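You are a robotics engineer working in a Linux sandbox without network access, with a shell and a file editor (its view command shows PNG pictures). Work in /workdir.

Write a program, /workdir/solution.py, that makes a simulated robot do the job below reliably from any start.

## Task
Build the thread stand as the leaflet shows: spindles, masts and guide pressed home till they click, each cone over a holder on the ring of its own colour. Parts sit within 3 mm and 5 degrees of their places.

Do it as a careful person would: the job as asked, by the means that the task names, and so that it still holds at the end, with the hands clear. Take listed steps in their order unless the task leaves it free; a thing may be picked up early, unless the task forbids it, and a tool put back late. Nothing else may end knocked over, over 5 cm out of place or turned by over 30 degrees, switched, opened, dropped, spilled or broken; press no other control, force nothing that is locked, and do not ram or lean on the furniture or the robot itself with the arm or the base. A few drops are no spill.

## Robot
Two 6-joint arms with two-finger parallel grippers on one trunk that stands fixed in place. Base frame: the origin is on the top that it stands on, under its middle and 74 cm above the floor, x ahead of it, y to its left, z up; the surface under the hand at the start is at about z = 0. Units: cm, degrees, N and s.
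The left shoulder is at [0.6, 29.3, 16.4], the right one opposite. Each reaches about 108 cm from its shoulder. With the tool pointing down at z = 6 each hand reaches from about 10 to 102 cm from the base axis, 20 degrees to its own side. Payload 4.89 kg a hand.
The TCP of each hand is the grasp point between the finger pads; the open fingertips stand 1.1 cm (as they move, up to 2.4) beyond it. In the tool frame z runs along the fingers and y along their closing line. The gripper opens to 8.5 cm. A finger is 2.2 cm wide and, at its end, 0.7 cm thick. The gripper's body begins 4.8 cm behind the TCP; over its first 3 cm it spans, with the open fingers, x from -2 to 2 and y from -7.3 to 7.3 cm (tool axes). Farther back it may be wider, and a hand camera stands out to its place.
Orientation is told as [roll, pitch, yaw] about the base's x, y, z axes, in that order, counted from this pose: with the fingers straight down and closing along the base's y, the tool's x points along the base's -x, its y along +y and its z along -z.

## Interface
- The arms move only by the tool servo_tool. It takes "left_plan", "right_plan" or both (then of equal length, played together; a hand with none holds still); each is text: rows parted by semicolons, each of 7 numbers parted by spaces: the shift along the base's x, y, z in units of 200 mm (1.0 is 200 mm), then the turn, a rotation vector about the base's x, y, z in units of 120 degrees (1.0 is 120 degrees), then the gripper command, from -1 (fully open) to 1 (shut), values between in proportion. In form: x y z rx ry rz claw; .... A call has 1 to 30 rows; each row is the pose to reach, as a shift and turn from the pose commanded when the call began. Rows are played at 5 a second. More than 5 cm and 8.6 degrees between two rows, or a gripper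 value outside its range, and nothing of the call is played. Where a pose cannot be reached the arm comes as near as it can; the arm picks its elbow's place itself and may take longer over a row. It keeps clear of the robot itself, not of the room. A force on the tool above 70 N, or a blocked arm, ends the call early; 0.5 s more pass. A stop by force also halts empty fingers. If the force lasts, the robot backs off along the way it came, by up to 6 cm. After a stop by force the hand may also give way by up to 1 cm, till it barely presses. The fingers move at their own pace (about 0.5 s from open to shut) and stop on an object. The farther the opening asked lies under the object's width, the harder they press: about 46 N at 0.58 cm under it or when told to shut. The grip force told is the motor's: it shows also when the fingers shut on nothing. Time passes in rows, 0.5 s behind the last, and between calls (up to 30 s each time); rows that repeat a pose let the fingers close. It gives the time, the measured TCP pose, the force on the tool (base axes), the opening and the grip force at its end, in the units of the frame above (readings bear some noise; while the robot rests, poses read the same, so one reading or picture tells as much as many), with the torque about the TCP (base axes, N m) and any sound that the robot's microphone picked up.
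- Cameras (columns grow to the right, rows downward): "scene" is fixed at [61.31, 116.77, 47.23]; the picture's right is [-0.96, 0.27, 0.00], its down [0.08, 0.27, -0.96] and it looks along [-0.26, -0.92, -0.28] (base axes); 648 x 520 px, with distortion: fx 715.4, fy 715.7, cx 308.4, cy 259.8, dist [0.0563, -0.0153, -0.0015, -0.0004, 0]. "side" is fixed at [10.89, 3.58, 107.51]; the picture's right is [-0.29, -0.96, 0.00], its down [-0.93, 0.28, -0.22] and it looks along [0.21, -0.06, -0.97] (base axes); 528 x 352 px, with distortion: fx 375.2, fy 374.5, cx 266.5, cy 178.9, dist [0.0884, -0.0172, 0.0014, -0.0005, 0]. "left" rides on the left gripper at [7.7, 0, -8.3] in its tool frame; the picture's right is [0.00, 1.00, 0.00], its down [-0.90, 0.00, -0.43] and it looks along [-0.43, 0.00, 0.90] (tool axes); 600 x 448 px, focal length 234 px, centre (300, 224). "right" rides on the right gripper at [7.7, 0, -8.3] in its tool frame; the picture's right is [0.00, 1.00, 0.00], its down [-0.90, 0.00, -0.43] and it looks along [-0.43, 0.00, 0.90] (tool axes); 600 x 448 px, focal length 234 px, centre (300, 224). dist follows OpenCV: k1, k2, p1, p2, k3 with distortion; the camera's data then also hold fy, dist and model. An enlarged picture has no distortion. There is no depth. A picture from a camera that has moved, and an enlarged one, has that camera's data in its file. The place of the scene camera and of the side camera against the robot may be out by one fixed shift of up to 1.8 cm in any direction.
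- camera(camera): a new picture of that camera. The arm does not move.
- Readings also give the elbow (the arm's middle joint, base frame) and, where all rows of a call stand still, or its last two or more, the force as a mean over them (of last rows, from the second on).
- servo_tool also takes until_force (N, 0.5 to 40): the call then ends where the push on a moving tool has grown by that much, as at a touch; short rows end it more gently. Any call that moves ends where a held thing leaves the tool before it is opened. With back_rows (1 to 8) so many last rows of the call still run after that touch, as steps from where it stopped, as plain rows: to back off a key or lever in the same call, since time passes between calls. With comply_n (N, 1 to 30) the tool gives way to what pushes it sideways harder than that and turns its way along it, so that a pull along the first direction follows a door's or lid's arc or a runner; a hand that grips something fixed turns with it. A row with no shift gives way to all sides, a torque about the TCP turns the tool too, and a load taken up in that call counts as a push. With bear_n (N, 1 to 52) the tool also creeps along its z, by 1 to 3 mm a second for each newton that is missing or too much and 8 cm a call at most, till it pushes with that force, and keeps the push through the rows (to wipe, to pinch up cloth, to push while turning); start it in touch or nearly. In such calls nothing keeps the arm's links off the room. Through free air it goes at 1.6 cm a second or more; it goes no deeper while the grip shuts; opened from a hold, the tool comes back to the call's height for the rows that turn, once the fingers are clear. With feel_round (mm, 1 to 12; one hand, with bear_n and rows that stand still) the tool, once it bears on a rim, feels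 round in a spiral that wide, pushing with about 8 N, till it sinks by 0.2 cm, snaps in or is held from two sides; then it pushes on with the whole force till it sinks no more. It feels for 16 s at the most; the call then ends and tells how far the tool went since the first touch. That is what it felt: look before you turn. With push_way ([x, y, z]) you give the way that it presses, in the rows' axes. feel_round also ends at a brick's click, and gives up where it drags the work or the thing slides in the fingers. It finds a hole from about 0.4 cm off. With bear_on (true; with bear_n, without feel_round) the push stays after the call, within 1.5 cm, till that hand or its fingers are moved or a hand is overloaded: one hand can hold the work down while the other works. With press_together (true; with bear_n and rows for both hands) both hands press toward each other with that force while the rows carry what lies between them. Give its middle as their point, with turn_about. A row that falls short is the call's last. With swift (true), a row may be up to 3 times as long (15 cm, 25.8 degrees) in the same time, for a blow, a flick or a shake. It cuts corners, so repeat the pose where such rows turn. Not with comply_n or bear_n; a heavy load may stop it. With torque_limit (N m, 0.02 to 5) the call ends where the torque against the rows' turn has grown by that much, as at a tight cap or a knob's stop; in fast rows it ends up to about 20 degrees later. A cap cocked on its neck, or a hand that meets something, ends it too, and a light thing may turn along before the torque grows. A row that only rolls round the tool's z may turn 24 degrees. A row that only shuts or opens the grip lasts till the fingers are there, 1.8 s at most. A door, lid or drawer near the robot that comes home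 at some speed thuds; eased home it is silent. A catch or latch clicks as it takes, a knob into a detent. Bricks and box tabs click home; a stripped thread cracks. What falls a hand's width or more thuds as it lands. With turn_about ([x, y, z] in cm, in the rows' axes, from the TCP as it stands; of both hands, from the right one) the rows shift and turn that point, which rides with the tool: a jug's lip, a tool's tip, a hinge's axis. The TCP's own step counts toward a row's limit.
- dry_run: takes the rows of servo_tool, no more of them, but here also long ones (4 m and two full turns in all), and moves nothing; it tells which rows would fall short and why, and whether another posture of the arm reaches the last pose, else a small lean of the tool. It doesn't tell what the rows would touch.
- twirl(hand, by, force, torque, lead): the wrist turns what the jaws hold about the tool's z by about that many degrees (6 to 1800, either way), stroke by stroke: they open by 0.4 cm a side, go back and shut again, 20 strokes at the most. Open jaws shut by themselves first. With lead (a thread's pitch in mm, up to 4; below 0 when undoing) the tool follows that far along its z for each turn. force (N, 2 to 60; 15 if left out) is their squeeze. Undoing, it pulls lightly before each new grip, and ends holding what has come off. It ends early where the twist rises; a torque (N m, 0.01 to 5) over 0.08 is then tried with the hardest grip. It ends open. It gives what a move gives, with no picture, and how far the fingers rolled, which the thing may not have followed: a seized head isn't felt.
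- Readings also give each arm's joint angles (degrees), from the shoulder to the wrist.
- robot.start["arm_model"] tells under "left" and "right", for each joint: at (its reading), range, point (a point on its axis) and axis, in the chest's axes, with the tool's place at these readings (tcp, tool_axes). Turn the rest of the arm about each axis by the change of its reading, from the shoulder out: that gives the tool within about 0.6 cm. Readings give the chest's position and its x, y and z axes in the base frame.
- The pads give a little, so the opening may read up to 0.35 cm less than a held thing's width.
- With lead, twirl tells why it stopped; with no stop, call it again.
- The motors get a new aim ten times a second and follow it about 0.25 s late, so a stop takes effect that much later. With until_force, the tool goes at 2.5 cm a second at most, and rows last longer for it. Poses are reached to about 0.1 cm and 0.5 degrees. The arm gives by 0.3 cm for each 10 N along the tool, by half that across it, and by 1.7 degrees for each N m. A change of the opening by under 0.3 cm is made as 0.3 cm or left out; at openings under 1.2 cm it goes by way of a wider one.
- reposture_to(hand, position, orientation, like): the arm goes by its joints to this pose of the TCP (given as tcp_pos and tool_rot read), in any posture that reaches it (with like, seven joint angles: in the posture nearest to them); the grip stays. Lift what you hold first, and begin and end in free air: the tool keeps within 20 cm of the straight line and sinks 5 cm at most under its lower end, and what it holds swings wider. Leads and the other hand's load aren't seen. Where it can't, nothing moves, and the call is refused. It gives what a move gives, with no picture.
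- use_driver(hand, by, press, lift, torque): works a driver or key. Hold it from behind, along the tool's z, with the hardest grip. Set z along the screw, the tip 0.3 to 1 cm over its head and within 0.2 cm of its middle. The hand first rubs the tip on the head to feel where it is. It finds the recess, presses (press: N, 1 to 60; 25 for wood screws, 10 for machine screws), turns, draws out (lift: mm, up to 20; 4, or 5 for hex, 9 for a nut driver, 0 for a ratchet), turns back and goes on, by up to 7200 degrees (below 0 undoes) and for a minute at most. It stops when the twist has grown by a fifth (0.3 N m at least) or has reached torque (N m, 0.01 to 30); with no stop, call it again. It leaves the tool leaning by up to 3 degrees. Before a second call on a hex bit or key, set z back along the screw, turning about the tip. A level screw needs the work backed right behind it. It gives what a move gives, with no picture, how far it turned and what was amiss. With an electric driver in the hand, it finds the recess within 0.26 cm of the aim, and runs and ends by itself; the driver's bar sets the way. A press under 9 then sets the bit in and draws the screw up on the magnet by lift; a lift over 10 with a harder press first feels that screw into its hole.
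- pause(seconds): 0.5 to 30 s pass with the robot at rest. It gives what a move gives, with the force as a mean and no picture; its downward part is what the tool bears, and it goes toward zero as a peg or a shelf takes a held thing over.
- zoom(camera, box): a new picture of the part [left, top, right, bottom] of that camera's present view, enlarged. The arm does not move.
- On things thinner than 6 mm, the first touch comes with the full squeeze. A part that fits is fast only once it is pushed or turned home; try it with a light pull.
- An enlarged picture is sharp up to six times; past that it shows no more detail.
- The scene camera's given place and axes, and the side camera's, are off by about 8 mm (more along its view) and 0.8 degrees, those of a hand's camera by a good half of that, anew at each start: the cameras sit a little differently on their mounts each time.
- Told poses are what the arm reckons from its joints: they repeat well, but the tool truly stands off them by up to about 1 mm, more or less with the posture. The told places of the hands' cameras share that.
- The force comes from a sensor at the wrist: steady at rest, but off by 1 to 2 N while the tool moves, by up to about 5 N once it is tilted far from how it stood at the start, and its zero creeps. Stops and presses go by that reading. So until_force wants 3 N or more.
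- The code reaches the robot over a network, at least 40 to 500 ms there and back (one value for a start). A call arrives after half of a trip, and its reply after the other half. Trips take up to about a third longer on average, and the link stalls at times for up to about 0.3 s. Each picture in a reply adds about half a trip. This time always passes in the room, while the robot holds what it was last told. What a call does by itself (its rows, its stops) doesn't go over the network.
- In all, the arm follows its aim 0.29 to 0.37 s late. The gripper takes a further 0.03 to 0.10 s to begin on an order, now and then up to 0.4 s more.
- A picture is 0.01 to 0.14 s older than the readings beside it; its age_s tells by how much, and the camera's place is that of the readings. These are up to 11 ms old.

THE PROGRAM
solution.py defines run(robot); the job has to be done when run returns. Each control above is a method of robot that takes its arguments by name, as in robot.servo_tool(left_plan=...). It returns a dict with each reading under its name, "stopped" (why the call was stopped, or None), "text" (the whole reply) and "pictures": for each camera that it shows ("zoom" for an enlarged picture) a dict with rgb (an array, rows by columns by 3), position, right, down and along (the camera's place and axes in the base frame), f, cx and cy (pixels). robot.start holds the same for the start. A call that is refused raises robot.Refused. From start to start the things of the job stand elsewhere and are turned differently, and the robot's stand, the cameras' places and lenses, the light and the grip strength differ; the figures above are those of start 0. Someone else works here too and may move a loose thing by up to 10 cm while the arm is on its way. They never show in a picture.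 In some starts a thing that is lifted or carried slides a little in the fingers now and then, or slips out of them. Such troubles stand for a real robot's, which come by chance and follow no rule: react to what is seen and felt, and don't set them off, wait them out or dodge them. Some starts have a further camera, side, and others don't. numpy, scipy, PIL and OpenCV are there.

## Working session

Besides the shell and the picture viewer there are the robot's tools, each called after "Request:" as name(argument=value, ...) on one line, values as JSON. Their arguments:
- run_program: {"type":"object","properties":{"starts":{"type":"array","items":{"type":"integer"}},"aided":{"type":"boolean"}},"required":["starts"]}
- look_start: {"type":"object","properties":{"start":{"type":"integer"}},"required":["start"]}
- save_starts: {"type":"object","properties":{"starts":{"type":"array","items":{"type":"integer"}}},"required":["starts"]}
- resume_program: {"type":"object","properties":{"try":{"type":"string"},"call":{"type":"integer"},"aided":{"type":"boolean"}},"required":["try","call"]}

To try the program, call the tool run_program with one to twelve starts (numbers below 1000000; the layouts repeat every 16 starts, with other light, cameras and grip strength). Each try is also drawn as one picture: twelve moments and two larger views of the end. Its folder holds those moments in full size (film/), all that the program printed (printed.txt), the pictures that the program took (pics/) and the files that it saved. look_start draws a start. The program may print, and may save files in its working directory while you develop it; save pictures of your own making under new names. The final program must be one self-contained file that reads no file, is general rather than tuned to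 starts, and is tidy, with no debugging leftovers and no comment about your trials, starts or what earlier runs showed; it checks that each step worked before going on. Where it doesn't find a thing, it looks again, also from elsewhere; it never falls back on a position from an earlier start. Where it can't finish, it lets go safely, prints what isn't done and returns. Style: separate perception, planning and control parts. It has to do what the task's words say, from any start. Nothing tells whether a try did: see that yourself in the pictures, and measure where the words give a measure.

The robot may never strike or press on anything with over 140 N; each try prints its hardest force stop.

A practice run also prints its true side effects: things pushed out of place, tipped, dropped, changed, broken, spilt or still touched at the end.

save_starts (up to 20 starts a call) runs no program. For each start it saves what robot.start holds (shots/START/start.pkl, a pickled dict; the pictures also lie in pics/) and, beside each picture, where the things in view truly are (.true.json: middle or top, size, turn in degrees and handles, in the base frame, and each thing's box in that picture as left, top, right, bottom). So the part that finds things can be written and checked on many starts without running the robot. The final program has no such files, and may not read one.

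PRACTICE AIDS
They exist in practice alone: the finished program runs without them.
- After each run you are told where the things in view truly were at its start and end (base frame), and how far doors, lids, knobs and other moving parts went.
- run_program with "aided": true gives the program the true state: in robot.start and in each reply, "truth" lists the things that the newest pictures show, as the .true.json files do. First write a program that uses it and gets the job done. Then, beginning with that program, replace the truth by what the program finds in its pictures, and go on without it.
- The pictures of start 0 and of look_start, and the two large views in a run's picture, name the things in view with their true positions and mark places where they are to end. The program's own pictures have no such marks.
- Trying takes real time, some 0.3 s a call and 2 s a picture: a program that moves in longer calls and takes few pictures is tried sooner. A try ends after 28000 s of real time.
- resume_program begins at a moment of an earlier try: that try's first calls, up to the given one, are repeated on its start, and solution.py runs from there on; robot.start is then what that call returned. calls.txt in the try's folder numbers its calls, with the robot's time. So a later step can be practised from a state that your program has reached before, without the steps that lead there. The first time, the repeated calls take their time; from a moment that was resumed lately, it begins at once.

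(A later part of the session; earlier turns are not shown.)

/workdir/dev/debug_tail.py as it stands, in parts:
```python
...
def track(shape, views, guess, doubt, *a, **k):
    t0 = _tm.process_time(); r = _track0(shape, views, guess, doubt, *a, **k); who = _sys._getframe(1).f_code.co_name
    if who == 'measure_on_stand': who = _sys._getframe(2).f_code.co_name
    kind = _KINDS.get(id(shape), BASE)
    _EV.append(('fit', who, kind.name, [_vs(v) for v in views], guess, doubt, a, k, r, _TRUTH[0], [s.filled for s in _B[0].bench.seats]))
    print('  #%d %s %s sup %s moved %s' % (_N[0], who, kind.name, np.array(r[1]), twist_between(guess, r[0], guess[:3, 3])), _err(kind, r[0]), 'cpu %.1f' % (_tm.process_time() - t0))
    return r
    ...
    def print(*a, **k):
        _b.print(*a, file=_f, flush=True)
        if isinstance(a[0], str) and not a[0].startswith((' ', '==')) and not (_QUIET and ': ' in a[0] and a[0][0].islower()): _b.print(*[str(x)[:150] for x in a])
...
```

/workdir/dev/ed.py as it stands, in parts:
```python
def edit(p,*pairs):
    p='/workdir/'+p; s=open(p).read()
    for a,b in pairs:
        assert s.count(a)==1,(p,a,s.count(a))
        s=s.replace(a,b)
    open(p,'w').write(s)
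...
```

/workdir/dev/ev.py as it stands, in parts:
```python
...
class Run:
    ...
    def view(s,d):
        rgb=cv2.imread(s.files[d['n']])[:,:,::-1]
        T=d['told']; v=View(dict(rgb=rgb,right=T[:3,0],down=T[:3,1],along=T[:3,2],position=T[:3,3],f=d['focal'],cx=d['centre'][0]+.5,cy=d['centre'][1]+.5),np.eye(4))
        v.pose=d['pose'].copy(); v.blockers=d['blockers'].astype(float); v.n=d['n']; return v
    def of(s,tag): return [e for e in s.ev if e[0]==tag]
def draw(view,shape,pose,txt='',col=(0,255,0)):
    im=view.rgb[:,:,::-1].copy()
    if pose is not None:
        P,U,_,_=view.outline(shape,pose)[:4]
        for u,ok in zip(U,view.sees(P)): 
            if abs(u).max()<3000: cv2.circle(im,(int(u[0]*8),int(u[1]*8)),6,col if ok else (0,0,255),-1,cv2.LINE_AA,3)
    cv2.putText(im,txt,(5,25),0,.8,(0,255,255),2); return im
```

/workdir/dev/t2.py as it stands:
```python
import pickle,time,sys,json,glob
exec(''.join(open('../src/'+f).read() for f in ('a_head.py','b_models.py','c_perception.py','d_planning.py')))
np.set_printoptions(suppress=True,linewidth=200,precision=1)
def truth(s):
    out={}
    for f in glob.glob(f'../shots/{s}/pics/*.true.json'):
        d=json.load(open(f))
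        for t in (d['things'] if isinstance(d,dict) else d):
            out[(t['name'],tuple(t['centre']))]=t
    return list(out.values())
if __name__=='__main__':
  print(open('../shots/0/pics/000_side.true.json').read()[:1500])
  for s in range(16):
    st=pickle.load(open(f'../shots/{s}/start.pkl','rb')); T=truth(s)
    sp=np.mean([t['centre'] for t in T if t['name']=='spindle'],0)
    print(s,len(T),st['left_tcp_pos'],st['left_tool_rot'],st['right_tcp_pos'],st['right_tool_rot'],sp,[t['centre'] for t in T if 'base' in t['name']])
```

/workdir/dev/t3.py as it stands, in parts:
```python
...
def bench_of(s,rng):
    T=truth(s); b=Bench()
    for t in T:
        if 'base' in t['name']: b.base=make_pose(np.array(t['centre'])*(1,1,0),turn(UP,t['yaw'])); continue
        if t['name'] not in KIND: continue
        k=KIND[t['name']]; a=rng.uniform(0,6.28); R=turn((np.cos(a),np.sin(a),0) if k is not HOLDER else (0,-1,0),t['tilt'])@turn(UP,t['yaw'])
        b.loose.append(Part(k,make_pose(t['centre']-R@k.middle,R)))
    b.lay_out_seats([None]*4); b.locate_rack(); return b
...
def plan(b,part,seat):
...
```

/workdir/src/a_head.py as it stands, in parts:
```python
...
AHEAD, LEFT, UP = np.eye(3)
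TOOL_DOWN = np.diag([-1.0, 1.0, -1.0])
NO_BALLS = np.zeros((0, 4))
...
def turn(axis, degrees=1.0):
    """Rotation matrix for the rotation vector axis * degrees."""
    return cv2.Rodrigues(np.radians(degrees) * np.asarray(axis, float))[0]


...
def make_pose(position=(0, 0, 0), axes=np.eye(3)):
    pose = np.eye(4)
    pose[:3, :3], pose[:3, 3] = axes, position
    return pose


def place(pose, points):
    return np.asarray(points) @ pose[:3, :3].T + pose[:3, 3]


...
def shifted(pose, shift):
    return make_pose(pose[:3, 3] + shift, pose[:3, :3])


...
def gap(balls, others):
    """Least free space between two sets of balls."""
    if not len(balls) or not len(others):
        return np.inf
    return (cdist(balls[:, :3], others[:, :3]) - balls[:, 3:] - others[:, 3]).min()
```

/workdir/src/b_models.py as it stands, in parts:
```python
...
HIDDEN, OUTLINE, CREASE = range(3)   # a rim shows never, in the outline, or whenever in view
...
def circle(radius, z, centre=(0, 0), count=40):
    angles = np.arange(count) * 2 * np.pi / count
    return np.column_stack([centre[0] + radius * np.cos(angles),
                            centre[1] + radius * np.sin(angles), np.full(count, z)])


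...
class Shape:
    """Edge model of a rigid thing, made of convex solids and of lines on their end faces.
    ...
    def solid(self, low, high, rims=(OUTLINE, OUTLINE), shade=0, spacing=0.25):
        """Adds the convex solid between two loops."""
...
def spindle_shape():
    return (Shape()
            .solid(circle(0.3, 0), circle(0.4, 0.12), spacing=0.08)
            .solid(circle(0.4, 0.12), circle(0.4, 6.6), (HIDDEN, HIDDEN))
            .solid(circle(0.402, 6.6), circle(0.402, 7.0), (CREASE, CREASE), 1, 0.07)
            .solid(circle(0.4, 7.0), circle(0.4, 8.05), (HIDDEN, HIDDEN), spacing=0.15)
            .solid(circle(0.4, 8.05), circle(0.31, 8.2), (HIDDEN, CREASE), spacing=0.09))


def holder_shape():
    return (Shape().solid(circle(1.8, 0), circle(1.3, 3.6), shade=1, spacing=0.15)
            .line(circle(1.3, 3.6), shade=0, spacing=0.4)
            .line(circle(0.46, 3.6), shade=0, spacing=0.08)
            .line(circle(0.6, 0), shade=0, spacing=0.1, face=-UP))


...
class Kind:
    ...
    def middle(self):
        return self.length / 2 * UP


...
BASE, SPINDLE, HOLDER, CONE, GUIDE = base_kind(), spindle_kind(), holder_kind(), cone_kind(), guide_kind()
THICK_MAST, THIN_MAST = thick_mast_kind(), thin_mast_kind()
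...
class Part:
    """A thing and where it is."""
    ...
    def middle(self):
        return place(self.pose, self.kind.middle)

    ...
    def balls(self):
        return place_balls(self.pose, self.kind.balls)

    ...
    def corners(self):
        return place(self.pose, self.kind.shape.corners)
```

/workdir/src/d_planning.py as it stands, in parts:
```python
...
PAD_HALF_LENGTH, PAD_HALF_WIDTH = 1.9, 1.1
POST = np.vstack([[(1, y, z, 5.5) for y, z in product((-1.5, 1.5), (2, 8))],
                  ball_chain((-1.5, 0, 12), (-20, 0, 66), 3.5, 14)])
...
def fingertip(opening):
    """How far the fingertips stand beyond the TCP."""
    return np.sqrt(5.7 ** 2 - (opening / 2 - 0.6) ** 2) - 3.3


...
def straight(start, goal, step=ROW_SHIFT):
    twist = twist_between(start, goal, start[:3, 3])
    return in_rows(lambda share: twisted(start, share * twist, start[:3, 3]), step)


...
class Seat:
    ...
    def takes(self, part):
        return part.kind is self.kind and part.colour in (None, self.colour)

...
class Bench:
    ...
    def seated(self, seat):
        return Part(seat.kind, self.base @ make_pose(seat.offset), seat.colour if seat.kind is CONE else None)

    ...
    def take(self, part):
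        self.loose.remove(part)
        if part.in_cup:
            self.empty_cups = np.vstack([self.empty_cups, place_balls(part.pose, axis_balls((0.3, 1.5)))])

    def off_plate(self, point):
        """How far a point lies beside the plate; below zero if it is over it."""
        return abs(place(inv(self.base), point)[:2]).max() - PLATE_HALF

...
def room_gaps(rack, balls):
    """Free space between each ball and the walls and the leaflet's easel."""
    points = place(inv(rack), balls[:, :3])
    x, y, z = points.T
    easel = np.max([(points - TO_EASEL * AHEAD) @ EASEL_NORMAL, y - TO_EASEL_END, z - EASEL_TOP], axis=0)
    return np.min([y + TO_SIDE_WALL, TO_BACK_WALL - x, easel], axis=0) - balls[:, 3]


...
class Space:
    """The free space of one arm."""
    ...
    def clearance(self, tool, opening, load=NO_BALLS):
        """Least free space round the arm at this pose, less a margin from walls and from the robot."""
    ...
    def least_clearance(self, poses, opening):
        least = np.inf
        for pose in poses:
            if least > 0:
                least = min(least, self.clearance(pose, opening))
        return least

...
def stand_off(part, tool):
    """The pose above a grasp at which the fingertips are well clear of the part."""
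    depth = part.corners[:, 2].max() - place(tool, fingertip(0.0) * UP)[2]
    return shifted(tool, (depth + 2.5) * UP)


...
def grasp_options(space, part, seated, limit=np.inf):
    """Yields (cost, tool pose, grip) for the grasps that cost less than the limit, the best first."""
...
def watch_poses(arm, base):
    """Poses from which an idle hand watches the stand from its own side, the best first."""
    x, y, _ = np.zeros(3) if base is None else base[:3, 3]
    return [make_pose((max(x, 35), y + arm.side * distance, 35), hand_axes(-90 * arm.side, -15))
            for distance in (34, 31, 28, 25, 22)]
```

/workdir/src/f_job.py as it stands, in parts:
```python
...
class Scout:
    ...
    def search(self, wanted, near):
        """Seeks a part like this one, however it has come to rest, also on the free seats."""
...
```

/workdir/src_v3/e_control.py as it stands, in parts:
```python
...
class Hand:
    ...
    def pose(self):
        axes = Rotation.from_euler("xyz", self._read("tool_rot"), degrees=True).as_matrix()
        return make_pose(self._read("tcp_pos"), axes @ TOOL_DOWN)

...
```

```bash
cd /workdir && cp -r src src_v4 && cd dev && cat > t6.py <<'E'
from t3 import *
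TILT={SPINDLE:90,HOLDER:98,CONE:95,THICK_MAST:89,THIN_MAST:89}
def case(seed):
    rng=np.random.default_rng(seed)
    s=rng.integers(16); b=bench_of(s,rng); k=rng.integers(14)
    for p in b.loose: p.in_cup=p.kind.at_first.in_cup
    b.loose=[b.loose[i] for i in rng.permutation(len(b.loose))]
    for seat in b.seats[:k+1]:
        part=next(p for p in b.loose if seat.takes(p)); b.take(part); seat.filled=True
    seat.filled=False; K=seat.kind; src=part.middle; dst=b.seated(seat).middle
    while 1:
        R=turn(UP,rng.uniform(0,360))@turn(LEFT,TILT[K]); p=(src+(dst-src)*np.clip(rng.uniform(-.5,1.3),0,1)+rng.normal(0,6,3))*(1,1,0)
        q=place(inv(b.rack),p); mat=(-15.5<q[0]<18.5 and (-17<q[1]<15 or 41<q[1]<75))
        z=-(K.shape.corners@R[2]).min()+max(1.4*(b.off_plate(p)<0),.8*mat)
        part=Part(K,make_pose((p-R@K.middle)*(1,1,0)+z*UP,R))
        if gap(part.balls,np.vstack([b.balls(),POST]))>-.3 and room_gaps(b.rack,part.balls).min()>0 and norm(abs(p[:2])-(6,42))>11: break
    b.loose.append(part); return s,b,part,seat
if __name__=='__main__':
    seeds=range(int(sys.argv[1]),int(sys.argv[2])) if len(sys.argv)>2 else [int(l.split()[0]) for l in open('none.txt') if l[0].isdigit()][int(sys.argv[1])::2]
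    res=Counter()
    for seed in seeds:
        s,b,part,seat=case(seed); t0=time.time(); c,t,a,r,g=plan(b,part,seat)
        o='none' if t is None else 'direct' if r else 'regrasp'; res[part.kind.name,o]+=1
        if o=='none': print(seed,s,part.kind.name,part.middle,part.pose[:3,2],'plate %.1f gap %.1f room %.1f col %.1f'%(b.off_plate(part.middle),gap(part.balls,b.balls(part)),room_gaps(b.rack,part.balls).min(),norm(abs(part.middle[:2])-(6,42))),'t %.1f'%(time.time()-t0),flush=True)
    print(sorted(res.items()))
E
(python3 t6.py 0 500 > /tmp/t6a.txt & python3 t6.py 500 1000 > /tmp/t6b.txt; wait); cat /tmp/t6a.txt /tmp/t6b.txt > none.txt; sort -k3,4 none.txt
```

```text
[(('cone', 'direct'), 110), (('cone', 'none'), 6), (('cone', 'regrasp'), 43), (('cone holder', 'direct'), 47), (('cone holder', 'none'), 31), (('cone holder', 'regrasp'), 52), (('spindle', 'direct'), 80), (('spindle', 'none'), 6), (('spindle', 'regrasp'), 40), (('thick mast', 'direct'), 31), (('thick mast', 'none'), 1), (('thick mast', 'regrasp'), 10), (('thin mast', 'direct'), 38), (('thin mast', 'regrasp'), 5)]
[(('cone', 'direct'), 74), (('cone', 'none'), 5), (('cone', 'regrasp'), 46), (('cone holder', 'direct'), 52), (('cone holder', 'none'), 28), (('cone holder', 'regrasp'), 70), (('spindle', 'direct'), 92), (('spindle', 'none'), 4), (('spindle', 'regrasp'), 55), (('thick mast', 'direct'), 28), (('thick mast', 'none'), 1), (('thick mast', 'regrasp'), 5), (('thin mast', 'direct'), 38), (('thin mast', 'none'), 1), (('thin mast', 'regrasp'), 1)]
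629 11 cone [ 35.  -20.2   2.4] [ 0.5  0.9 -0.1] plate 3.7 gap 0.9 room 13.7 col 36.2 t 0.2
589 7 cone [22.7 12.4  2.4] [ 1.  -0.1 -0.1] plate 2.5 gap 0.7 room 18.2 col 34.0 t 0.2
80 14 cone [29.7  7.3  2.4] [ 1.  -0.1 -0.1] plate 2.1 gap -0.3 room 16.6 col 42.0 t 0.2
546 4 cone [35.1  9.2  2.4] [ 1.  -0.1 -0.1] plate 2.3 gap 0.4 room 12.0 col 43.8 t 0.3
449 13 cone [37.3  9.2  2.4] [-0.4  0.9 -0.1] plate 2.8 gap 0.3 room 11.2 col 45.4 t 0.3
181 11 cone [38.8 12.6  3.2] [ 0.8  0.6 -0.1] plate 14.9 gap 0.3 room 10.0 col 44.0 t 0.2
716 6 cone [39.6 12.1  3.2] [ 0.9 -0.5 -0.1] plate 0.8 gap 0.3 room 11.1 col 45.0 t 0.2
271 15 cone [39.7  6.5  3.2] [-1.   0.2 -0.1] plate 12.0 gap -0.0 room 7.6 col 49.0 t 0.2
718 11 cone [39.8 12.1  3.2] [-0.1  1.  -0.1] plate 15.4 gap 0.5 room 10.2 col 45.1 t 0.2
262 11 cone [52.1  5.   3.2] [ 0.1  1.  -0.1] plate 20.7 gap 15.2 room 0.5 col 59.1 t 0.2
438 14 cone [60.4 27.7  2.4] [ 1.   0.  -0.1] plate 22.4 gap 20.5 room 3.6 col 56.3 t 0.2
129 8 cone holder [ 17.8 -54.4   1.5] [-1.   0.2 -0.1] plate 43.0 gap 18.5 room 4.9 col 17.2 t 0.1
151 11 cone holder [ 19.6 -40.2   2.3] [-0.2  1.  -0.1] plate 15.5 gap 6.2 room 27.9 col 13.7 t 0.1
169 14 cone holder [ 18.1 -35.8   1.5] [-0.9  0.4 -0.1] plate 20.2 gap 12.5 room 23.3 col 13.6 t 0.1
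193 10 cone holder [ 37.4 -24.3   2.3] [-0.8  0.6 -0.1] plate 16.0 gap 0.4 room 12.5 col 36.1 t 0.1
204 11 cone holder [38.6 -6.6  1.5] [-0.9  0.5 -0.1] plate 3.0 gap 1.3 room 11.1 col 48.2 t 0.1
231 3 cone holder [24.9 -0.9  2.9] [-0.9 -0.4 -0.1] plate -2.5 gap 0.1 room 23.4 col 45.2 t 0.1
237 12 cone holder [ 25.6 -41.7   2.3] [ 0.2 -1.  -0.1] plate 34.6 gap 4.7 room 18.8 col 19.6 t 0.3
261 7 cone holder [18.7  1.2  2.9] [ 0.8 -0.6 -0.1] plate -1.9 gap 0.1 room 24.7 col 42.8 t 0.2
264 1 cone holder [ 27.7 -10.6   1.5] [-1.  -0.  -0.1] plate 2.6 gap 1.0 room 19.6 col 38.2 t 0.2
290 4 cone holder [ 32.4 -35.9   2.3] [-0.4  0.9 -0.1] plate 25.1 gap 0.1 room 17.1 col 27.1 t 0.1
298 7 cone holder [14.1 -5.9  1.5] [-0.5  0.8 -0.1] plate 2.3 gap 0.2 room 27.7 col 37.0 t 0.1
33 14 cone holder [ 35.2 -10.3   2.9] [-0.3  0.9 -0.1] plate -0.9 gap 0.2 room 15.1 col 43.1 t 0.2
339 0 cone holder [ 20.9 -28.8   2.3] [-0.8  0.6 -0.1] plate 16.0 gap 4.3 room 26.4 col 19.9 t 0.1
359 7 cone holder [  1.6 -12.9   1.5] [ 0.4  0.9 -0.1] plate 14.5 gap 14.0 room 38.7 col 29.5 t 0.1
361 11 cone holder [ 14.7 -49.9   1.5] [-0.2  1.  -0.1] plate 25.4 gap 14.6 room 18.8 col 11.8 t 0.1
387 5 cone holder [22.   1.   1.5] [ 0.8  0.6 -0.1] plate 2.3 gap 0.3 room 25.3 col 44.1 t 0.1
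397 14 cone holder [ 11.1 -31.8   1.5] [ 1.   0.1 -0.1] plate 21.8 gap 10.4 room 27.6 col 11.4 t 0.1
404 14 cone holder [31.5  3.7  2.9] [-0.7  0.7 -0.1] plate -1.9 gap 0.1 room 17.9 col 46.0 t 0.2
418 8 cone holder [ 36.8 -16.6   2.3] [ 0.4 -0.9 -0.1] plate 8.1 gap 0.5 room 13.7 col 39.9 t 0.1
427 15 cone holder [  0.9 -14.6   1.5] [ 0.5 -0.9 -0.1] plate 26.0 gap 24.0 room 43.4 col 27.8 t 0.1
455 11 cone holder [ 21.3 -15.2   2.9] [ 0.9  0.5 -0.1] plate -1.2 gap 0.1 room 26.7 col 30.9 t 0.1
457 4 cone holder [ 33.1 -36.    2.3] [-0.9  0.3 -0.1] plate 25.3 gap -0.0 room 16.1 col 27.7 t 0.1
471 4 cone holder [47.  -2.2  2.9] [ 0.5 -0.9 -0.1] plate -2.3 gap 0.1 room 5.4 col 57.1 t 0.1
472 4 cone holder [29.2  6.4  1.5] [ 0.4  0.9 -0.1] plate 2.1 gap 0.8 room 19.6 col 42.5 t 0.1
478 3 cone holder [25.6  0.7  2.9] [-0.5 -0.9 -0.1] plate -4.2 gap -0.1 room 23.0 col 45.7 t 0.2
560 13 cone holder [24.8 -9.3  2.9] [-0.6  0.8 -0.1] plate -0.3 gap 0.1 room 23.7 col 37.7 t 0.1
591 0 cone holder [ 30.2 -43.1   2.3] [-0.3 -0.9 -0.1] plate 25.6 gap -0.2 room 19.0 col 24.2 t 0.1
6 7 cone holder [ -6.8 -16.5   1.5] [-1.  -0.2 -0.1] plate 22.6 gap 22.5 room 38.2 col 25.5 t 0.4
63 7 cone holder [27.  16.3  1.5] [ 1.   0.2 -0.1] plate 6.6 gap 0.0 room 16.8 col 33.2 t 0.1
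636 3 cone holder [ 31.8 -29.7   2.3] [ 0.9 -0.5 -0.1] plate 16.0 gap 0.2 room 17.5 col 28.5 t 0.1
638 13 cone holder [ 21.5 -30.9   2.3] [-0.7  0.7 -0.1] plate 15.1 gap 2.5 room 26.1 col 19.0 t 0.1
655 3 cone holder [ 16.  -20.1   1.5] [ 0.6 -0.8 -0.1] plate 18.1 gap 7.0 room 30.6 col 24.0 t 0.1
671 4 cone holder [  9.6 -28.4   1.5] [-0.6  0.8 -0.1] plate 24.6 gap 15.3 room 30.5 col 14.1 t 0.2
678 10 cone holder [ 31.  -26.    2.3] [ 0.7  0.7 -0.1] plate 17.8 gap 0.1 room 18.3 col 29.7 t 0.1
679 10 cone holder [ 31.2 -10.    1.5] [-1.   0.2 -0.1] plate 1.8 gap 0.3 room 17.2 col 40.8 t 0.1
68 7 cone holder [ 26.4 -23.2   2.3] [ 0.3  1.  -0.1] plate 15.6 gap 0.2 room 18.2 col 27.8 t 0.1
686 15 cone holder [ 15.6 -52.3   1.5] [-0.6  0.8 -0.1] plate 29.2 gap 15.2 room 16.5 col 14.1 t 0.2
704 10 cone holder [24.8  7.3  2.9] [ 0.5 -0.9 -0.1] plate -1.8 gap 0.1 room 24.0 col 39.4 t 0.1
713 7 cone holder [ -8.6 -20.7   1.5] [ 0.1 -1.  -0.1] plate 24.2 gap 7.2 room 33.4 col 21.5 t 0.1
721 9 cone holder [ 35.4 -42.9   2.3] [ 0.7  0.7 -0.1] plate 34.3 gap 0.4 room 14.6 col 29.5 t 0.1
735 3 cone holder [ 15.2 -27.1   1.5] [ 0.9 -0.4 -0.1] plate 24.1 gap 3.3 room 27.5 col 17.6 t 0.1
744 15 cone holder [ 33.2 -24.9   2.3] [-1.  -0.2 -0.1] plate 2.0 gap 0.8 room 16.0 col 32.1 t 0.1
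796 3 cone holder [35.9  1.4  2.9] [-1.  -0.2 -0.1] plate -1.0 gap 0.1 room 14.0 col 50.5 t 0.1
797 15 cone holder [ 17.5 -49.8   1.5] [-0.8 -0.6 -0.1] plate 26.7 gap 2.9 room 19.6 col 13.9 t 0.1
800 1 cone holder [ 11.3 -30.5   1.5] [-0.3 -0.9 -0.1] plate 18.3 gap 9.7 room 28.5 col 12.6 t 0.1
810 1 cone holder [ 30.1 -20.5   2.3] [ 0.   1.  -0.1] plate 12.8 gap 0.8 room 18.7 col 32.3 t 0.1
823 0 cone holder [ 18.1 -47.    1.5] [-1.   0.2 -0.1] plate 33.9 gap 12.4 room 17.3 col 13.1 t 0.1
867 9 cone holder [ 47.1 -35.    2.3] [-0.5 -0.8 -0.1] plate 28.1 gap 0.3 room 4.6 col 41.7 t 0.1
87 9 cone holder [13.3 -1.3  1.5] [-0.3 -0.9 -0.1] plate 3.8 gap 1.7 room 32.7 col 41.4 t 0.1
878 15 cone holder [ 31.5 -15.4   2.9] [-0.9 -0.5 -0.1] plate -4.5 gap -0.3 room 17.9 col 36.8 t 0.1
884 7 cone holder [ 37.3 -23.    2.3] [ 0.4 -0.9 -0.1] plate 14.8 gap 0.7 room 9.0 col 36.7 t 0.1
90 10 cone holder [24.9  6.9  2.9] [-0.8  0.5 -0.1] plate -2.2 gap 0.1 room 23.4 col 39.9 t 0.1
908 10 cone holder [ 23.3 -10.1   1.5] [-0.4  0.9 -0.1] plate 2.1 gap 0.1 room 24.3 col 36.3 t 0.1
930 2 cone holder [34.2 -6.8  2.9] [ 0.6  0.8 -0.1] plate -1.1 gap 0.2 room 16.0 col 45.1 t 0.3
936 12 cone holder [30.9 -1.9  2.9] [ 0.9  0.4 -0.1] plate -0.5 gap 0.2 room 18.0 col 47.2 t 0.1
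947 0 cone holder [  4.4 -11.8   1.5] [-1.   0.2 -0.1] plate 8.9 gap 8.9 room 39.8 col 30.3 t 0.2
95 7 cone holder [ -1.1 -17.7   1.5] [ 0.1 -1.  -0.1] plate 16.9 gap 18.5 room 36.5 col 24.8 t 0.1
950 13 cone holder [ 24.2 -11.2   1.5] [ 0.6 -0.8 -0.1] plate 1.1 gap -0.3 room 23.7 col 35.8 t 0.1
964 4 cone holder [41.4  6.2  2.9] [ 0.8  0.6 -0.1] plate -1.2 gap 0.1 room 9.8 col 50.4 t 0.1
187 9 spindle [ 46.4 -33.4   1.2] [-0.3 -1.   0. ] plate 26.4 gap 0.3 room 5.4 col 41.3 t 0.4
319 14 spindle [ 44.2 -27.7   1.2] [-0.7  0.7  0. ] plate 18.2 gap 0.8 room 5.9 col 40.8 t 0.4
324 7 spindle [ 21.7 -29.    1.2] [-1.  0.  0.] plate 21.7 gap 0.4 room 19.8 col 20.3 t 0.4
36 6 spindle [ 40.4 -31.6   1.2] [ 0.3 -1.   0. ] plate 19.0 gap 2.0 room 9.3 col 36.0 t 0.5
436 12 spindle [ 32.8 -39.1   1.2] [0.7 0.7 0. ] plate 32.2 gap -0.3 room 15.0 col 27.0 t 0.4
523 4 spindle [ 45.6 -25.3   1.2] [-0.5 -0.9  0. ] plate 15.8 gap 0.4 room 5.5 col 43.0 t 0.5
817 11 spindle [ 30.3 -20.4   0.4] [0.7 0.7 0. ] plate 0.9 gap -0.2 room 17.3 col 32.5 t 0.4
929 4 spindle [ 41.5 -23.7   1.2] [-0.7 -0.7  0. ] plate 13.8 gap 0.3 room 8.2 col 39.9 t 1.1
253 9 spindle [10.1 -1.4  0.4] [0.1 1.  0. ] plate 7.0 gap 5.6 room 36.2 col 40.8 t 0.6
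881 5 spindle [24.1 -2.2  0.4] [ 0.1 -1.   0. ] plate 0.5 gap -0.2 room 24.4 col 43.7 t 0.5
354 11 thick mast [ 52.2 -43.9   1.8] [ 0. -1.  0.] plate 32.9 gap 6.2 room 0.5 col 46.2 t 0.3
707 5 thick mast [36.2 -0.4  2.4] [0.6 0.8 0. ] plate -5.5 gap -0.1 room 11.8 col 51.4 t 0.3
769 9 thin mast [30.3 -0.1  2.1] [ 0.9 -0.4  0. ] plate -4.0 gap 0.0 room 16.1 col 48.4 t 0.3
```

```bash
cd /workdir/dev && cat > t7.py <<'E'
from t6 import *
AX=[turn(UP,360*k/n)@turn(LEFT,t)@turn(UP,s-360*k/n)@TOOL_DOWN for t,n in ((0,1),(15,6),(30,12),(45,16),(60,18)) for k in range(n) for s in range(0,360,20)]
def spaces(b,part):
    park={a:next(p for p in watch_poses(a,b.base) if Space(a,b.balls(),NO_BALLS,b.rack).clearance(p,8.5)>0) for a in ARMS}
    return [(Space(a,b.balls(part),ARMS[a is ARMS[0]].balls(park[ARMS[a is ARMS[0]]],8.5),b.rack),park[a]) for a in sorted(ARMS,key=lambda a:-a.side*part.middle[1])]
def rough(b,part,seat):
    K=part.kind
    for sp,start in spaces(b,part):
      for R in AX:
        skew=np.degrees(np.arcsin(abs(R[:,1]@part.pose[:3,2])))
        for g in K.grips[1:]:
            if K is not HOLDER and skew>30: continue
            if abs(R[2,1])>(.12 if g.width<1 else .27 if g.width<2.5 else .45): continue
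            w=(g.width+2.2*np.sin(np.radians(skew)))/np.cos(np.radians(skew)) if K is not HOLDER else np.ptp(part.corners@R[:,1])
            c=place(part.pose,(g.height+.9)*UP) if K is not HOLDER else part.middle
            t=make_pose(c+(PAD_HALF_LENGTH-fingertip(w))*R[:,2],R); gape=w+.8
            tips = place(t, [(x * PAD_HALF_WIDTH, y * (gape / 2 + 0.7), fingertip(w)) for x, y in product((-1, 1), repeat=2)])
            t=shifted(t,-R[:,2]*max(0,part.corners[:,2].min()+.1-tips[:,2].min())/-R[2,2])
            if sp.least_clearance([t,*straight(t,stand_off(part,t),2.5)],gape)>.05: return round(skew),round(abs(R[2,1]),2)
def push(b,part,seat):
    for sp,start in spaces(b,part):
        g0=min(0.2,gap(part.balls,sp.things))-.15
        for dist in (3,6,10):
          for d in circle(1,0,count=12):
            path=[replace(part,pose=shifted(part.pose,d*x)) for x in np.arange(1,dist+.1)]
            if min(gap(p.balls,sp.things) for p in path)<g0 or not any(grasp_options(sp,path[-1],b.seated(seat))): continue
            cs=[part.middle] if part.kind is HOLDER else [place(part.pose,f*part.kind.length*UP) for f in (.5,.2,.8)]
            for c in cs:
              back=next(x for x in np.arange(1,9,.3) if gap(np.append(c-x*d,1.2)[None],part.balls)>0)
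              p=c-back*d; p[2]=max(part.corners[:,2].min()+.3,c[2]-.5)
              for R in AX[::2]:
                t=make_pose(p-fingertip(0)*R[:,2],R)
                if sp.least_clearance([t,shifted(t,d*dist),shifted(t,d*dist/2),stand_off(part,t)],0)>.05: return dist
seeds=[int(l.split()[0]) for l in open('none.txt') if l[0].isdigit()][int(sys.argv[1])::2]
for seed in seeds:
    s,b,part,seat=case(seed); t0=time.time(); r=rough(b,part,seat); t1=time.time(); p=push(b,part,seat)
    print(seed,part.kind.name.replace(' ','_'),part.middle,'plate %.1f'%b.off_plate(part.middle),'rough',r,'push',p,'t %.0f %.0f'%(t1-t0,time.time()-t1),flush=True)
E
(python3 t7.py 0 > /tmp/t7a.txt & python3 t7.py 1 > /tmp/t7b.txt; wait); cat /tmp/t7a.txt /tmp/t7b.txt | sed 's/np.float64//' | sort -k2,2 > /tmp/t7.txt; grep -c "rough None" /tmp/t7.txt; grep -c "push None" /tmp/t7.txt; grep "None" /tmp/t7.txt; grep -v "rough None" /tmp/t7.txt | sed 's/\[.*rough//; s/push.*//' | cut -d' ' -f2- | tr '\n' ';'
```

```text
2
4
361 cone_holder [ 14.7 -49.9   1.5] plate 25.4 rough (41, (0.09)) push None t 0 4
478 cone_holder [25.6  0.7  2.9] plate -4.2 rough (61, (0.22)) push None t 0 4
817 spindle [ 30.3 -20.4   0.4] plate 0.9 rough None push 3 t 1 1
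881 spindle [24.1 -2.2  0.4] plate 0.5 rough None push None t 0 24
354 thick_mast [ 52.2 -43.9   1.8] plate 32.9 rough (13, (0.25)) push None t 0 21
cone  (24, (0.0)) ;cone  (18, (0.43)) ;cone  (30, (0.0)) ;cone  (3, (0.22)) ;cone  (29, (0.25)) ;cone  (15, (0.09)) ;cone  (7, (0.22)) ;cone  (18, (0.0)) ;cone  (30, (0.0)) ;cone  (18, (0.0)) ;cone  (7, (0.22)) ;cone_holder  (38, (0.32)) ;cone_holder  (56, (0.32)) ;cone_holder  (10, (0.32)) ;cone_holder  (73, (0.0)) ;cone_holder  (28, (0.0)) ;cone_holder  (23, (0.0)) ;cone_holder  (77, (0.0)) ;cone_holder  (81, (0.0)) ;cone_holder  (77, (0.0)) ;cone_holder  (35, (0.0)) ;cone_holder  (78, (0.0)) ;cone_holder  (72, (0.0)) ;cone_holder  (69, (0.22)) ;cone_holder  (31, (0.32)) ;cone_holder  (41, (0.09)) ;cone_holder  (34, (0.0)) ;cone_holder  (48, (0.18)) ;cone_holder  (79, (0.0)) ;cone_holder  (82, (0.0)) ;cone_holder  (77, (0.0)) ;cone_holder  (11, (0.0)) ;cone_holder  (78, (0.0)) ;cone_holder  (56, (0.0)) ;cone_holder  (64, (0.0)) ;cone_holder  (61, (0.22)) ;cone_holder  (54, (0.0)) ;cone_holder  (54, (0.09)) ;cone_holder  (15, (0.25)) ;cone_holder  (9, (0.0)) ;cone_holder  (27, (0.0)) ;cone_holder  (30, (0.25)) ;cone_holder  (52, (0.0)) ;cone_holder  (29, (0.32)) ;cone_holder  (42, (0.0)) ;cone_holder  (81, (0.0)) ;cone_holder  (73, (0.0)) ;cone_holder  (63, (0.17)) ;cone_holder  (77, (0.0)) ;cone_holder  (55, (0.43)) ;cone_holder  (31, (0.0)) ;cone_holder  (14, (0.32)) ;cone_holder  (50, (0.0)) ;cone_holder  (48, (0.0)) ;cone_holder  (39, (0.32)) ;cone_holder  (56, (0.0)) ;cone_holder  (69, (0.0)) ;cone_holder  (32, (0.0)) ;cone_holder  (36, (0.0)) ;cone_holder  (52, (0.0)) ;cone_holder  (67, (0.25)) ;cone_holder  (65, (0.25)) ;cone_holder  (40, (0.0)) ;spindle  (8, (0.0)) ;spindle  (26, (0.0)) ;spindle  (26, (0.09)) ;spindle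  (2, (0.0)) ;spindle  (26, (0.09)) ;spindle  (28, (0.0)) ;spindle  (18, (0.09)) ;thick_mast  (13, (0.25)) ;thick_mast  (11, (0.17)) ;Traceback (most recent call last):
  File "/workdir/dev/t7.py", line 36, in <module>
    s,b,part,seat=case(seed); t0=time.time(); r=rough(b,part,seat); t1=time.time(); p=push(b,part,seat)
                                                                                      ~~~~^^^^^^^^^^^^^
  File "/workdir/dev/t7.py", line 29, in push
    back=next(x for x in np.arange(1,9,.3) if gap(np.append(c-x*d,1.2)[None],part.balls)>0)
StopIteration
```

```bash
cd /workdir && cat dev/u1.py; cd dev; python3 u1.py 014; cd ..; grep -l "no room" runs/013_*/log.txt; grep -m1 -B14 "no room" $(grep -l "no room" runs/013_*/log.txt) | cut -c1-250
```

```text
import sys,re,glob,numpy as np
d={}
for f in sum([glob.glob(f'/workdir/runs/{n}_start*/log.txt') for n in sys.argv[1:]],[]):
  for l in open(f):
    m=re.search(r'recognise (.*?) at \[.*?\] sup ([\d.]+)',l)
    if not m: continue
    e=re.search(r'ERR \[(.*?)\]',l); ok=bool(e) and np.linalg.norm(np.array(e.group(1).split(),float))<1.5
    d.setdefault(m.group(1),([],[]))[int(ok)].append(float(m.group(2)))
for k in sorted(d): print(k,'false',len(d[k][0]),sorted(d[k][0])[-6:],'true',len(d[k][1]),sorted(d[k][1])[:8])
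base/0 false 14 [0.19, 0.2, 0.2, 0.23, 0.47, 0.51] true 10 [0.94, 0.95, 0.95, 0.95, 0.95, 0.95, 0.96, 0.96]
cone holder/0 false 40 [0.3, 0.31, 0.32, 0.33, 0.36, 0.36] true 42 [0.44, 0.56, 0.74, 0.75, 0.75, 0.79, 0.79, 0.8]
cone holder/1 false 0 [] true 6 [0.87, 0.91, 0.91, 0.92, 0.95, 0.96]
cone/0 false 10 [0.18, 0.2, 0.25, 0.3, 0.3, 0.31] true 45 [0.46, 0.55, 0.58, 0.58, 0.59, 0.62, 0.64, 0.65]
guide/0 false 30 [0.17, 0.18, 0.19, 0.19, 0.21, 0.26] true 10 [0.71, 0.72, 0.73, 0.75, 0.76, 0.77, 0.78, 0.78]
guide/1 false 1 [0.09] true 2 [0.77, 0.83]
spindle/0 false 15 [0.28, 0.28, 0.32, 0.32, 0.33, 0.34] true 40 [0.83, 0.84, 0.84, 0.84, 0.85, 0.86, 0.86, 0.86]
spindle/1 false 25 [0.24, 0.27, 0.37, 0.38, 0.44, 0.67] true 3 [0.49, 0.5, 0.55]
spindle/9 false 3 [0.02, 0.09, 0.27] true 3 [0.81, 0.84, 0.95]
thick mast/0 false 2 [0.23, 0.31] true 10 [0.8, 0.81, 0.82, 0.82, 0.82, 0.84, 0.85, 0.86]
thin mast/0 false 19 [0.21, 0.21, 0.34, 0.35, 0.37, 0.39] true 10 [0.79, 0.8, 0.8, 0.8, 0.81, 0.81, 0.82, 0.83]
runs/013_start31/log.txt
  #608 confirm thin mast sup [0.85] moved [-0.06  0.09  0.08  0.15 -0.03 -0.2 ] [ 43.84 -45.04   6.74] tilt 0.1 ERR [-0.16 -0.04  0.04] true tilt 0 dyaw 0.0 cpu 0.0
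    #610 right {'until_force': 6}  [43.79, -45.03, 11.04] F [-0.4, -0.4, -0.9] op 3.63 
  #611 confirm thin mast sup [0.85 0.83] moved [ 0.03 -0.01 -0.04 -0.01  0.    0.06] [ 43.87 -45.05   6.7 ] tilt 0.1 ERR [-0.13 -0.05  0.  ] true tilt 0 dyaw 0.1 cpu 0.1
  #611 grip right (7.8, 2.0) posture [-25.32  35.51  11.04   0.13   0.05  25.12] in hand [-0.09 -0.02  2.43] [-0.  0. -1.]
    #613 right {'until_force': 25}  [43.8, -45.02, 13.52] F [-1.3, -0.6, -1.4] op 1.56 
    #616 right {}  [44.0, -34.4, 24.31] F [-0.3, -1.2, -1.2] op 2.91 {'heard': 'thud'}
  #618 DROP thin mast from [ 43.99 -34.41  24.31] base [ 35.4  -14.29] -> [('thin mast', [37.0, -40.0, 1.5], 89)]
thin mast: it has slipped from the fingers
  #624 recognise thin mast/1 at [ 36.96 -40.41   0.94] sup 0.73 [ 36.9  -40.08   1.51] tilt 89.3 ERR [-0.1  -0.08  0.01] true tilt 89 dyaw -16.3
  #629 confirm thin mast sup [0.72] moved [-0.05 -0.03 -0.27  2.51  1.02 -0.65] [ 36.87 -40.05   1.4 ] tilt 87.7 ERR [-0.13 -0.05 -0.1 ] true tilt 89 dyaw 2.4 cpu 0.0
    #631 right {'until_force': 6} stop [38.99, -40.51, 3.23] F [0.1, -0.4, 0.5] op 1.95 
  #633 confirm thin mast sup [0.71 0.77] moved [ 0.01  0.01  0.    0.93 -0.18 -0.02] [ 36.87 -40.05   1.41] tilt 87.7 ERR [-0.13 -0.05 -0.09] true tilt 89 dyaw -20.3 cpu 0.1
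  #633 grip right (2.8, 0.8) posture [ -21.44   30.47    3.33    0.72    0.09 -171.26] in hand [0.95 0.02 2.03] [-1.   -0.   -0.03]
    #635 right {'until_force': 25}  [38.97, -40.53, 5.82] F [-0.6, -0.9, -1.7] op 1.2 
thin mast: there is no room to put it down
```

```bash
cd /workdir && python3 - <<'E'
import re,glob,numpy as np
for who in ('measure_held','measure_released','confirm'):
    d={}
    for f in glob.glob('runs/014_start*/log.txt'):
        for l in open(f):
            m=re.search(who+r' (.*?) sup \[(.*?)\]',l)
            if m: d.setdefault(m.group(1),[]).append(max(map(float,m.group(2).split())))
    for k in d: print(who,k,len(d[k]),sorted(d[k])[:6])
E
cat dev/ed.py
```

```text
measure_held spindle 39 [0.56, 0.58, 0.59, 0.59, 0.6, 0.6]
measure_held cone holder 36 [0.64, 0.72, 0.75, 0.75, 0.75, 0.76]
measure_held thick mast 9 [0.63, 0.66, 0.71, 0.72, 0.73, 0.75]
measure_held cone 42 [0.27, 0.3, 0.57, 0.61, 0.63, 0.72]
measure_held thin mast 9 [0.71, 0.74, 0.75, 0.77, 0.81, 0.82]
measure_held guide 9 [0.71, 0.71, 0.73, 0.75, 0.79, 0.79]
measure_released cone holder 36 [0.48, 0.49, 0.49, 0.5, 0.53, 0.54]
measure_released cone 36 [0.77, 0.78, 0.78, 0.78, 0.79, 0.79]
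confirm spindle 86 [0.82, 0.82, 0.83, 0.83, 0.83, 0.84]
confirm cone holder 75 [0.13, 0.19, 0.29, 0.68, 0.69, 0.71]
confirm thick mast 18 [0.78, 0.82, 0.82, 0.82, 0.83, 0.83]
confirm cone 72 [0.71, 0.74, 0.75, 0.75, 0.76, 0.78]
confirm thin mast 18 [0.76, 0.76, 0.77, 0.79, 0.8, 0.8]
confirm guide 20 [0.65, 0.7, 0.71, 0.73, 0.73, 0.74]
def edit(p,*pairs):
    p='/workdir/'+p; s=open(p).read()
    for a,b in pairs:
        assert s.count(a)==1,(p,a,s.count(a))
        s=s.replace(a,b)
    open(p,'w').write(s)
def between(p,a,b,new):
    p='/workdir/'+p; s=open(p).read(); i=s.index(a); j=s.index(b,i) if b else len(s)
    open(p,'w').write(s[:i]+new+s[j:])
```

```bash
cd /workdir/dev && cat mont.py && cat > v1.py <<'E'
from ev import *
out=[]
for d in glob.glob('/workdir/runs/014_start*'):
    r=Run(14,d.split('start')[1])
    for e in r.of('fit'):
        if e[1]=='measure_released' and e[2]=='cone holder': out.append((max(e[8][1]),r,e))
out.sort(key=lambda o:o[0]); ims=[]
print([np.round(o[2][8][1],2) for o in out])
for s,r,e in out[:3]:
    for v,sup in zip(e[3],e[8][1]): ims.append(draw(r.view(v),HOLDER.shape,e[8][0],'%.2f'%sup))
cv2.imwrite('/tmp/v1.png',np.vstack([np.hstack(ims[i:i+2]) for i in (0,2,4)]))
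E
python3 v1.py
```

```text
import cv2, numpy as np, sys
def mont(ims, cols, w=None):
    ims=[cv2.imread(i) if isinstance(i,str) else i for i in ims]
    if w: ims=[cv2.resize(i,(w,int(i.shape[0]*w/i.shape[1])),interpolation=cv2.INTER_AREA) for i in ims]
    H=max(i.shape[0] for i in ims); W=max(i.shape[1] for i in ims)
    rows=(len(ims)+cols-1)//cols
    o=np.zeros((rows*H,cols*W,3),np.uint8)
    for k,i in enumerate(ims):
        r,c=divmod(k,cols); o[r*H:r*H+i.shape[0],c*W:c*W+i.shape[1]]=i
    return o
if __name__=='__main__':
    cv2.imwrite(sys.argv[1],mont(sys.argv[4:],int(sys.argv[2]),int(sys.argv[3]) or None))
[array([0.46, 0.48]), array([0.43, 0.49]), array([0.4 , 0.49]), array([0.5, 0.5]), array([0.49, 0.53]), array([0.54, 0.48]), array([0.53, 0.54]), array([0.54, 0.52]), array([0.55, 0.51]), array([0.56, 0.53]), array([0.56, 0.54]), array([0.56, 0.57]), array([0.59, 0.51]), array([0.59, 0.56]), array([0.6 , 0.58]), array([0.61, 0.49]), array([0.62, 0.49]), array([0.58, 0.62]), array([0.58, 0.63]), array([0.64, 0.55]), array([0.64, 0.53]), array([0.46, 0.68]), array([0.69, 0.65]), array([0.71, 0.52]), array([0.71, 0.64]), array([0.58, 0.72]), array([0.74, 0.51]), array([0.6 , 0.76]), array([0.7 , 0.77]), array([0.79, 0.78]), array([0.53, 0.81]), array([0.83, 0.68]), array([0.5 , 0.84]), array([0.85, 0.68]), array([0.88, 0.82]), array([0.91, 0.75])]
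```

View /tmp/v1.png

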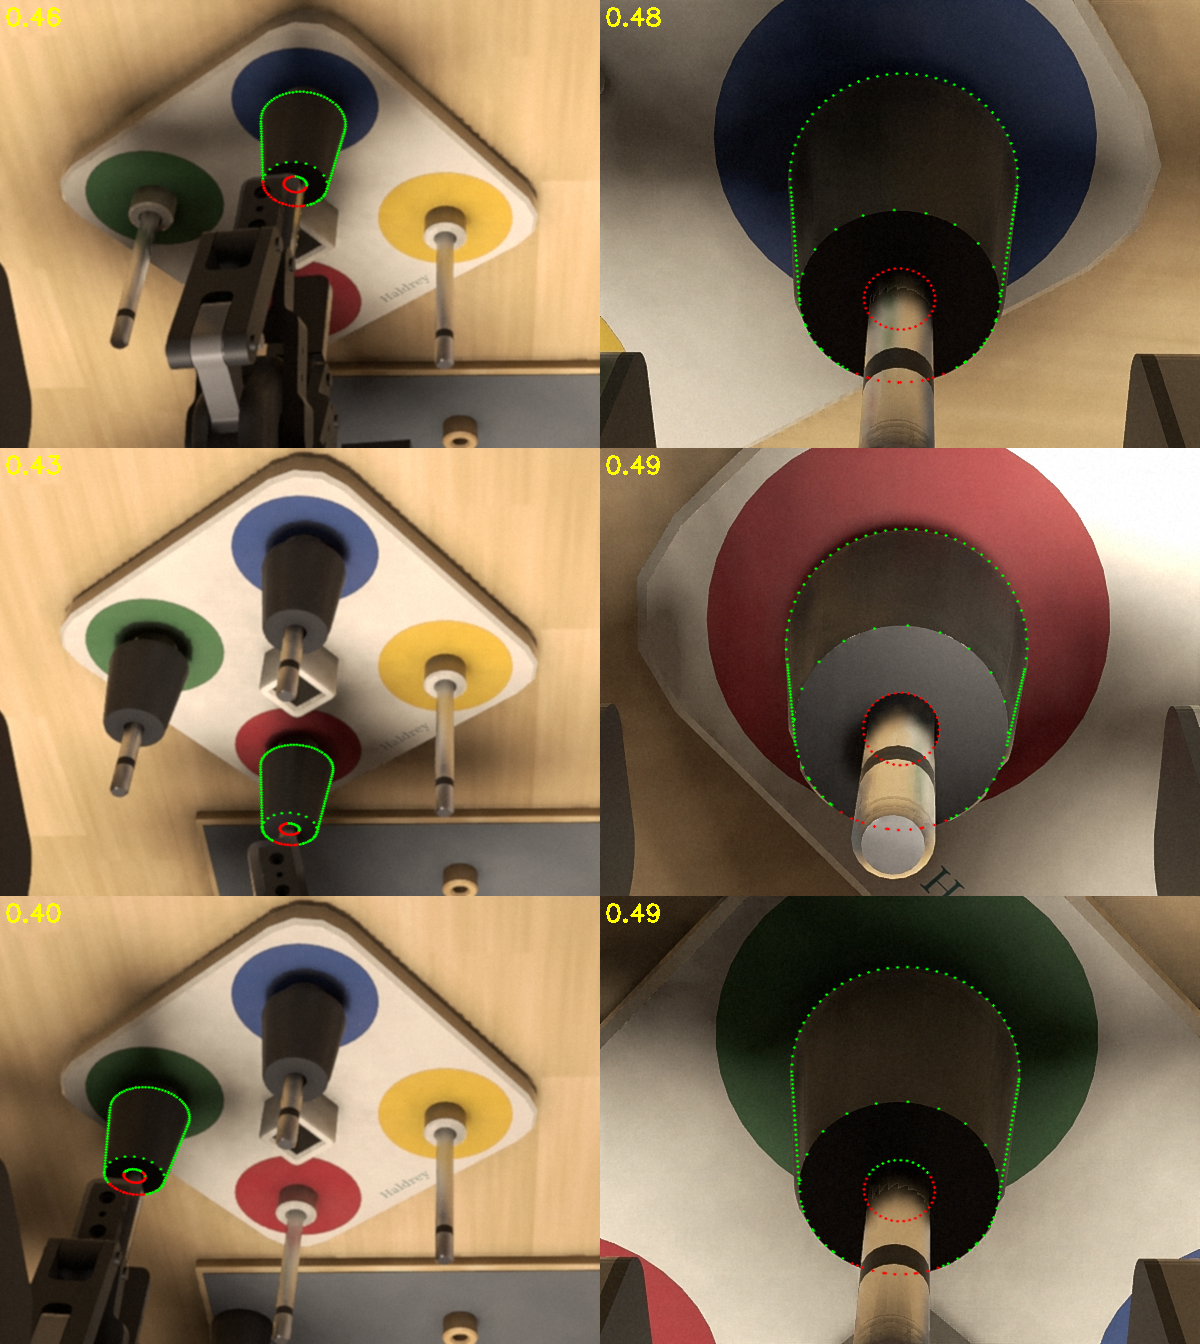

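```bash
cd /workdir && python3 - <<'E'
import sys
sys.path.insert(0,'/workdir/dev'); from ed import *
edit('src/b_models.py',("""    return (Shape().solid(circle(1.8, 0), circle(1.3, 3.6), shade=1, spacing=0.15)
""","""    return (Shape()
            .solid(circle(1.8, 0), circle(1.78, 0.15), (OUTLINE, HIDDEN), spacing=0.15)
            .solid(circle(1.78, 0.15), circle(1.3, 3.6), (HIDDEN, OUTLINE), shade=1, spacing=0.15)
"""))
E
cd dev; cat u8.py u8s.py; cat > v2.py <<'E'
from ev import *
out=[]
for d in glob.glob('/workdir/runs/014_start*'):
    r=Run(14,d.split('start')[1])
    for e in r.of('fit'):
        if e[1]=='measure_released' and e[2]=='cone holder':
            p,s=track(HOLDER.shape,[r.view(v) for v in e[3]],e[4],e[5]); out.append(np.round(s,2))
print(np.sort(np.array(out).max(1)),np.sort(np.array(out).min(1)))
E
python3 v2.py
```

```text
from ev import *
out=[]
runs=[(13,s) for s in (26,27,28,29,30,31,32,34)]+[(12,s) for s in range(16,26)]
for n,st in runs[int(sys.argv[1])::2]:
    R=Run(n,st); rng=np.random.default_rng(0)
    for e in R.of('rec'):
        K=KN[e[1]]
        if e[5][1]<.3 or e[2]==0 and e[5][1]>.75 and rng.random()<.7: continue
        cue=seat_cue(K) if e[2]==9 else replace((K.at_first,*K.astray)[e[2]],floor=e[7])
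        v=R.view(e[3]); p,s=recognise(K,cue,v,e[4])
        T=[t for t in e[6] if t['name']==NAMES[K.name]]
        if p is None or not T: continue
        m=place(p,K.middle); t=min(T,key=lambda t:norm(m-t['centre'])); d=t['centre']-m; ray=unit(m-v.eye)
        out.append((K.name,e[2],n,st,v.n,e[5][1],s,norm(d-ray*(d@ray)),d@ray,angle_between(p[:3,2],UP)-t['tilt'],p))
pickle.dump(out,open('u8_%s.pkl'%sys.argv[1],'wb'))
from ev import *
out=sum([pickle.load(open('u8_%d.pkl'%k,'rb')) for k in (0,1)],[])
for key in sorted({o[:2] for o in out}):
    X=[o for o in out if o[:2]==key]; T=sorted([o for o in X if o[7]<.8],key=lambda o:o[6]); F=sorted([o for o in X if o[7]>=.8],key=lambda o:-o[6])
    print(key,'false',len(F),['%.2f(%d#%d)'%(o[6],o[3],o[4]) for o in F[:3]],'\n   true',len(T),' '.join('%.2f/%.2f'%(o[6],o[5]) for o in T[:7]),'| median %.2f/%.2f'%(np.median([o[6] for o in T]),np.median([o[5] for o in T])) if T else '', 'depth',np.sort([abs(o[8]) for o in T])[-3:],'tilt',np.sort([abs(o[9]) for o in T])[-3:].round())
[0.73 0.75 0.75 0.77 0.78 0.78 0.78 0.79 0.79 0.8  0.8  0.81 0.81 0.82 0.82 0.82 0.83 0.83 0.83 0.84 0.84 0.84 0.85 0.85 0.86 0.86 0.86 0.87 0.87 0.89 0.89 0.89 0.91 0.92 0.92 0.94] [0.63 0.65 0.67 0.68 0.69 0.69 0.7  0.7  0.71 0.71 0.71 0.71 0.74 0.74 0.74 0.75 0.75 0.75 0.76 0.76 0.77 0.77 0.78 0.78 0.78 0.78 0.79 0.79 0.79 0.79 0.8  0.8  0.8  0.82 0.82 0.85]
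```

```bash
cd /workdir/dev && python3 u8s.py | grep -A1 holder; sed -i 's/if e\[5\]\[1\]<.3 or/if K is not HOLDER or e[5][1]<.25 or/' u8.py && (python3 u8.py 0 & python3 u8.py 1; wait) && python3 u8s.py
```

```text
('cone holder', 0) false 33 ['0.43(27#50)', '0.41(20#88)', '0.41(24#72)'] 
   true 57 0.31/0.31 0.32/0.30 0.36/0.37 0.47/0.47 0.68/0.68 0.71/0.71 0.77/0.74 | median 0.89/0.88 depth [1.15 1.31 1.91] tilt [4. 6. 8.]
('cone holder', 1) false 19 ['0.63(28#394)', '0.62(28#427)', '0.62(30#258)'] 
   true 13 0.35/0.43 0.43/0.46 0.61/0.64 0.63/0.65 0.70/0.71 0.76/0.80 0.77/0.76 | median 0.77/0.77 depth [0.74 0.76 1.64] tilt [ 3.  4. 75.]
('cone holder', 9) false 1 ['0.32(31#230)'] 
   true 3 0.69/0.76 0.72/0.78 0.73/0.79 | median 0.72/0.78 depth [0.02 0.11 0.18] tilt [1. 1. 1.]
('cone holder', 0) false 48 ['0.39(22#52)', '0.38(27#50)', '0.36(20#88)'] 
   true 10 0.27/0.30 0.27/0.31 0.28/0.28 0.33/0.37 0.38/0.35 0.46/0.47 0.71/0.71 | median 0.42/0.42 depth [0.83 1.12 1.28] tilt [4. 5. 6.]
('cone holder', 1) false 23 ['0.56(30#258)', '0.50(28#416)', '0.49(28#394)'] 
   true 13 0.41/0.46 0.42/0.43 0.47/0.64 0.67/0.65 0.70/0.71 0.73/0.77 0.75/0.76 | median 0.75/0.77 depth [0.58 0.76 1.76] tilt [ 8. 11. 19.]
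('cone holder', 9) false 4 ['0.23(28#365)', '0.18(28#353)', '0.18(28#403)'] 
   true 3 0.85/0.76 0.91/0.78 0.95/0.79 | median 0.91/0.78 depth [0.07 0.17 0.19] tilt [0. 0. 1.]
```

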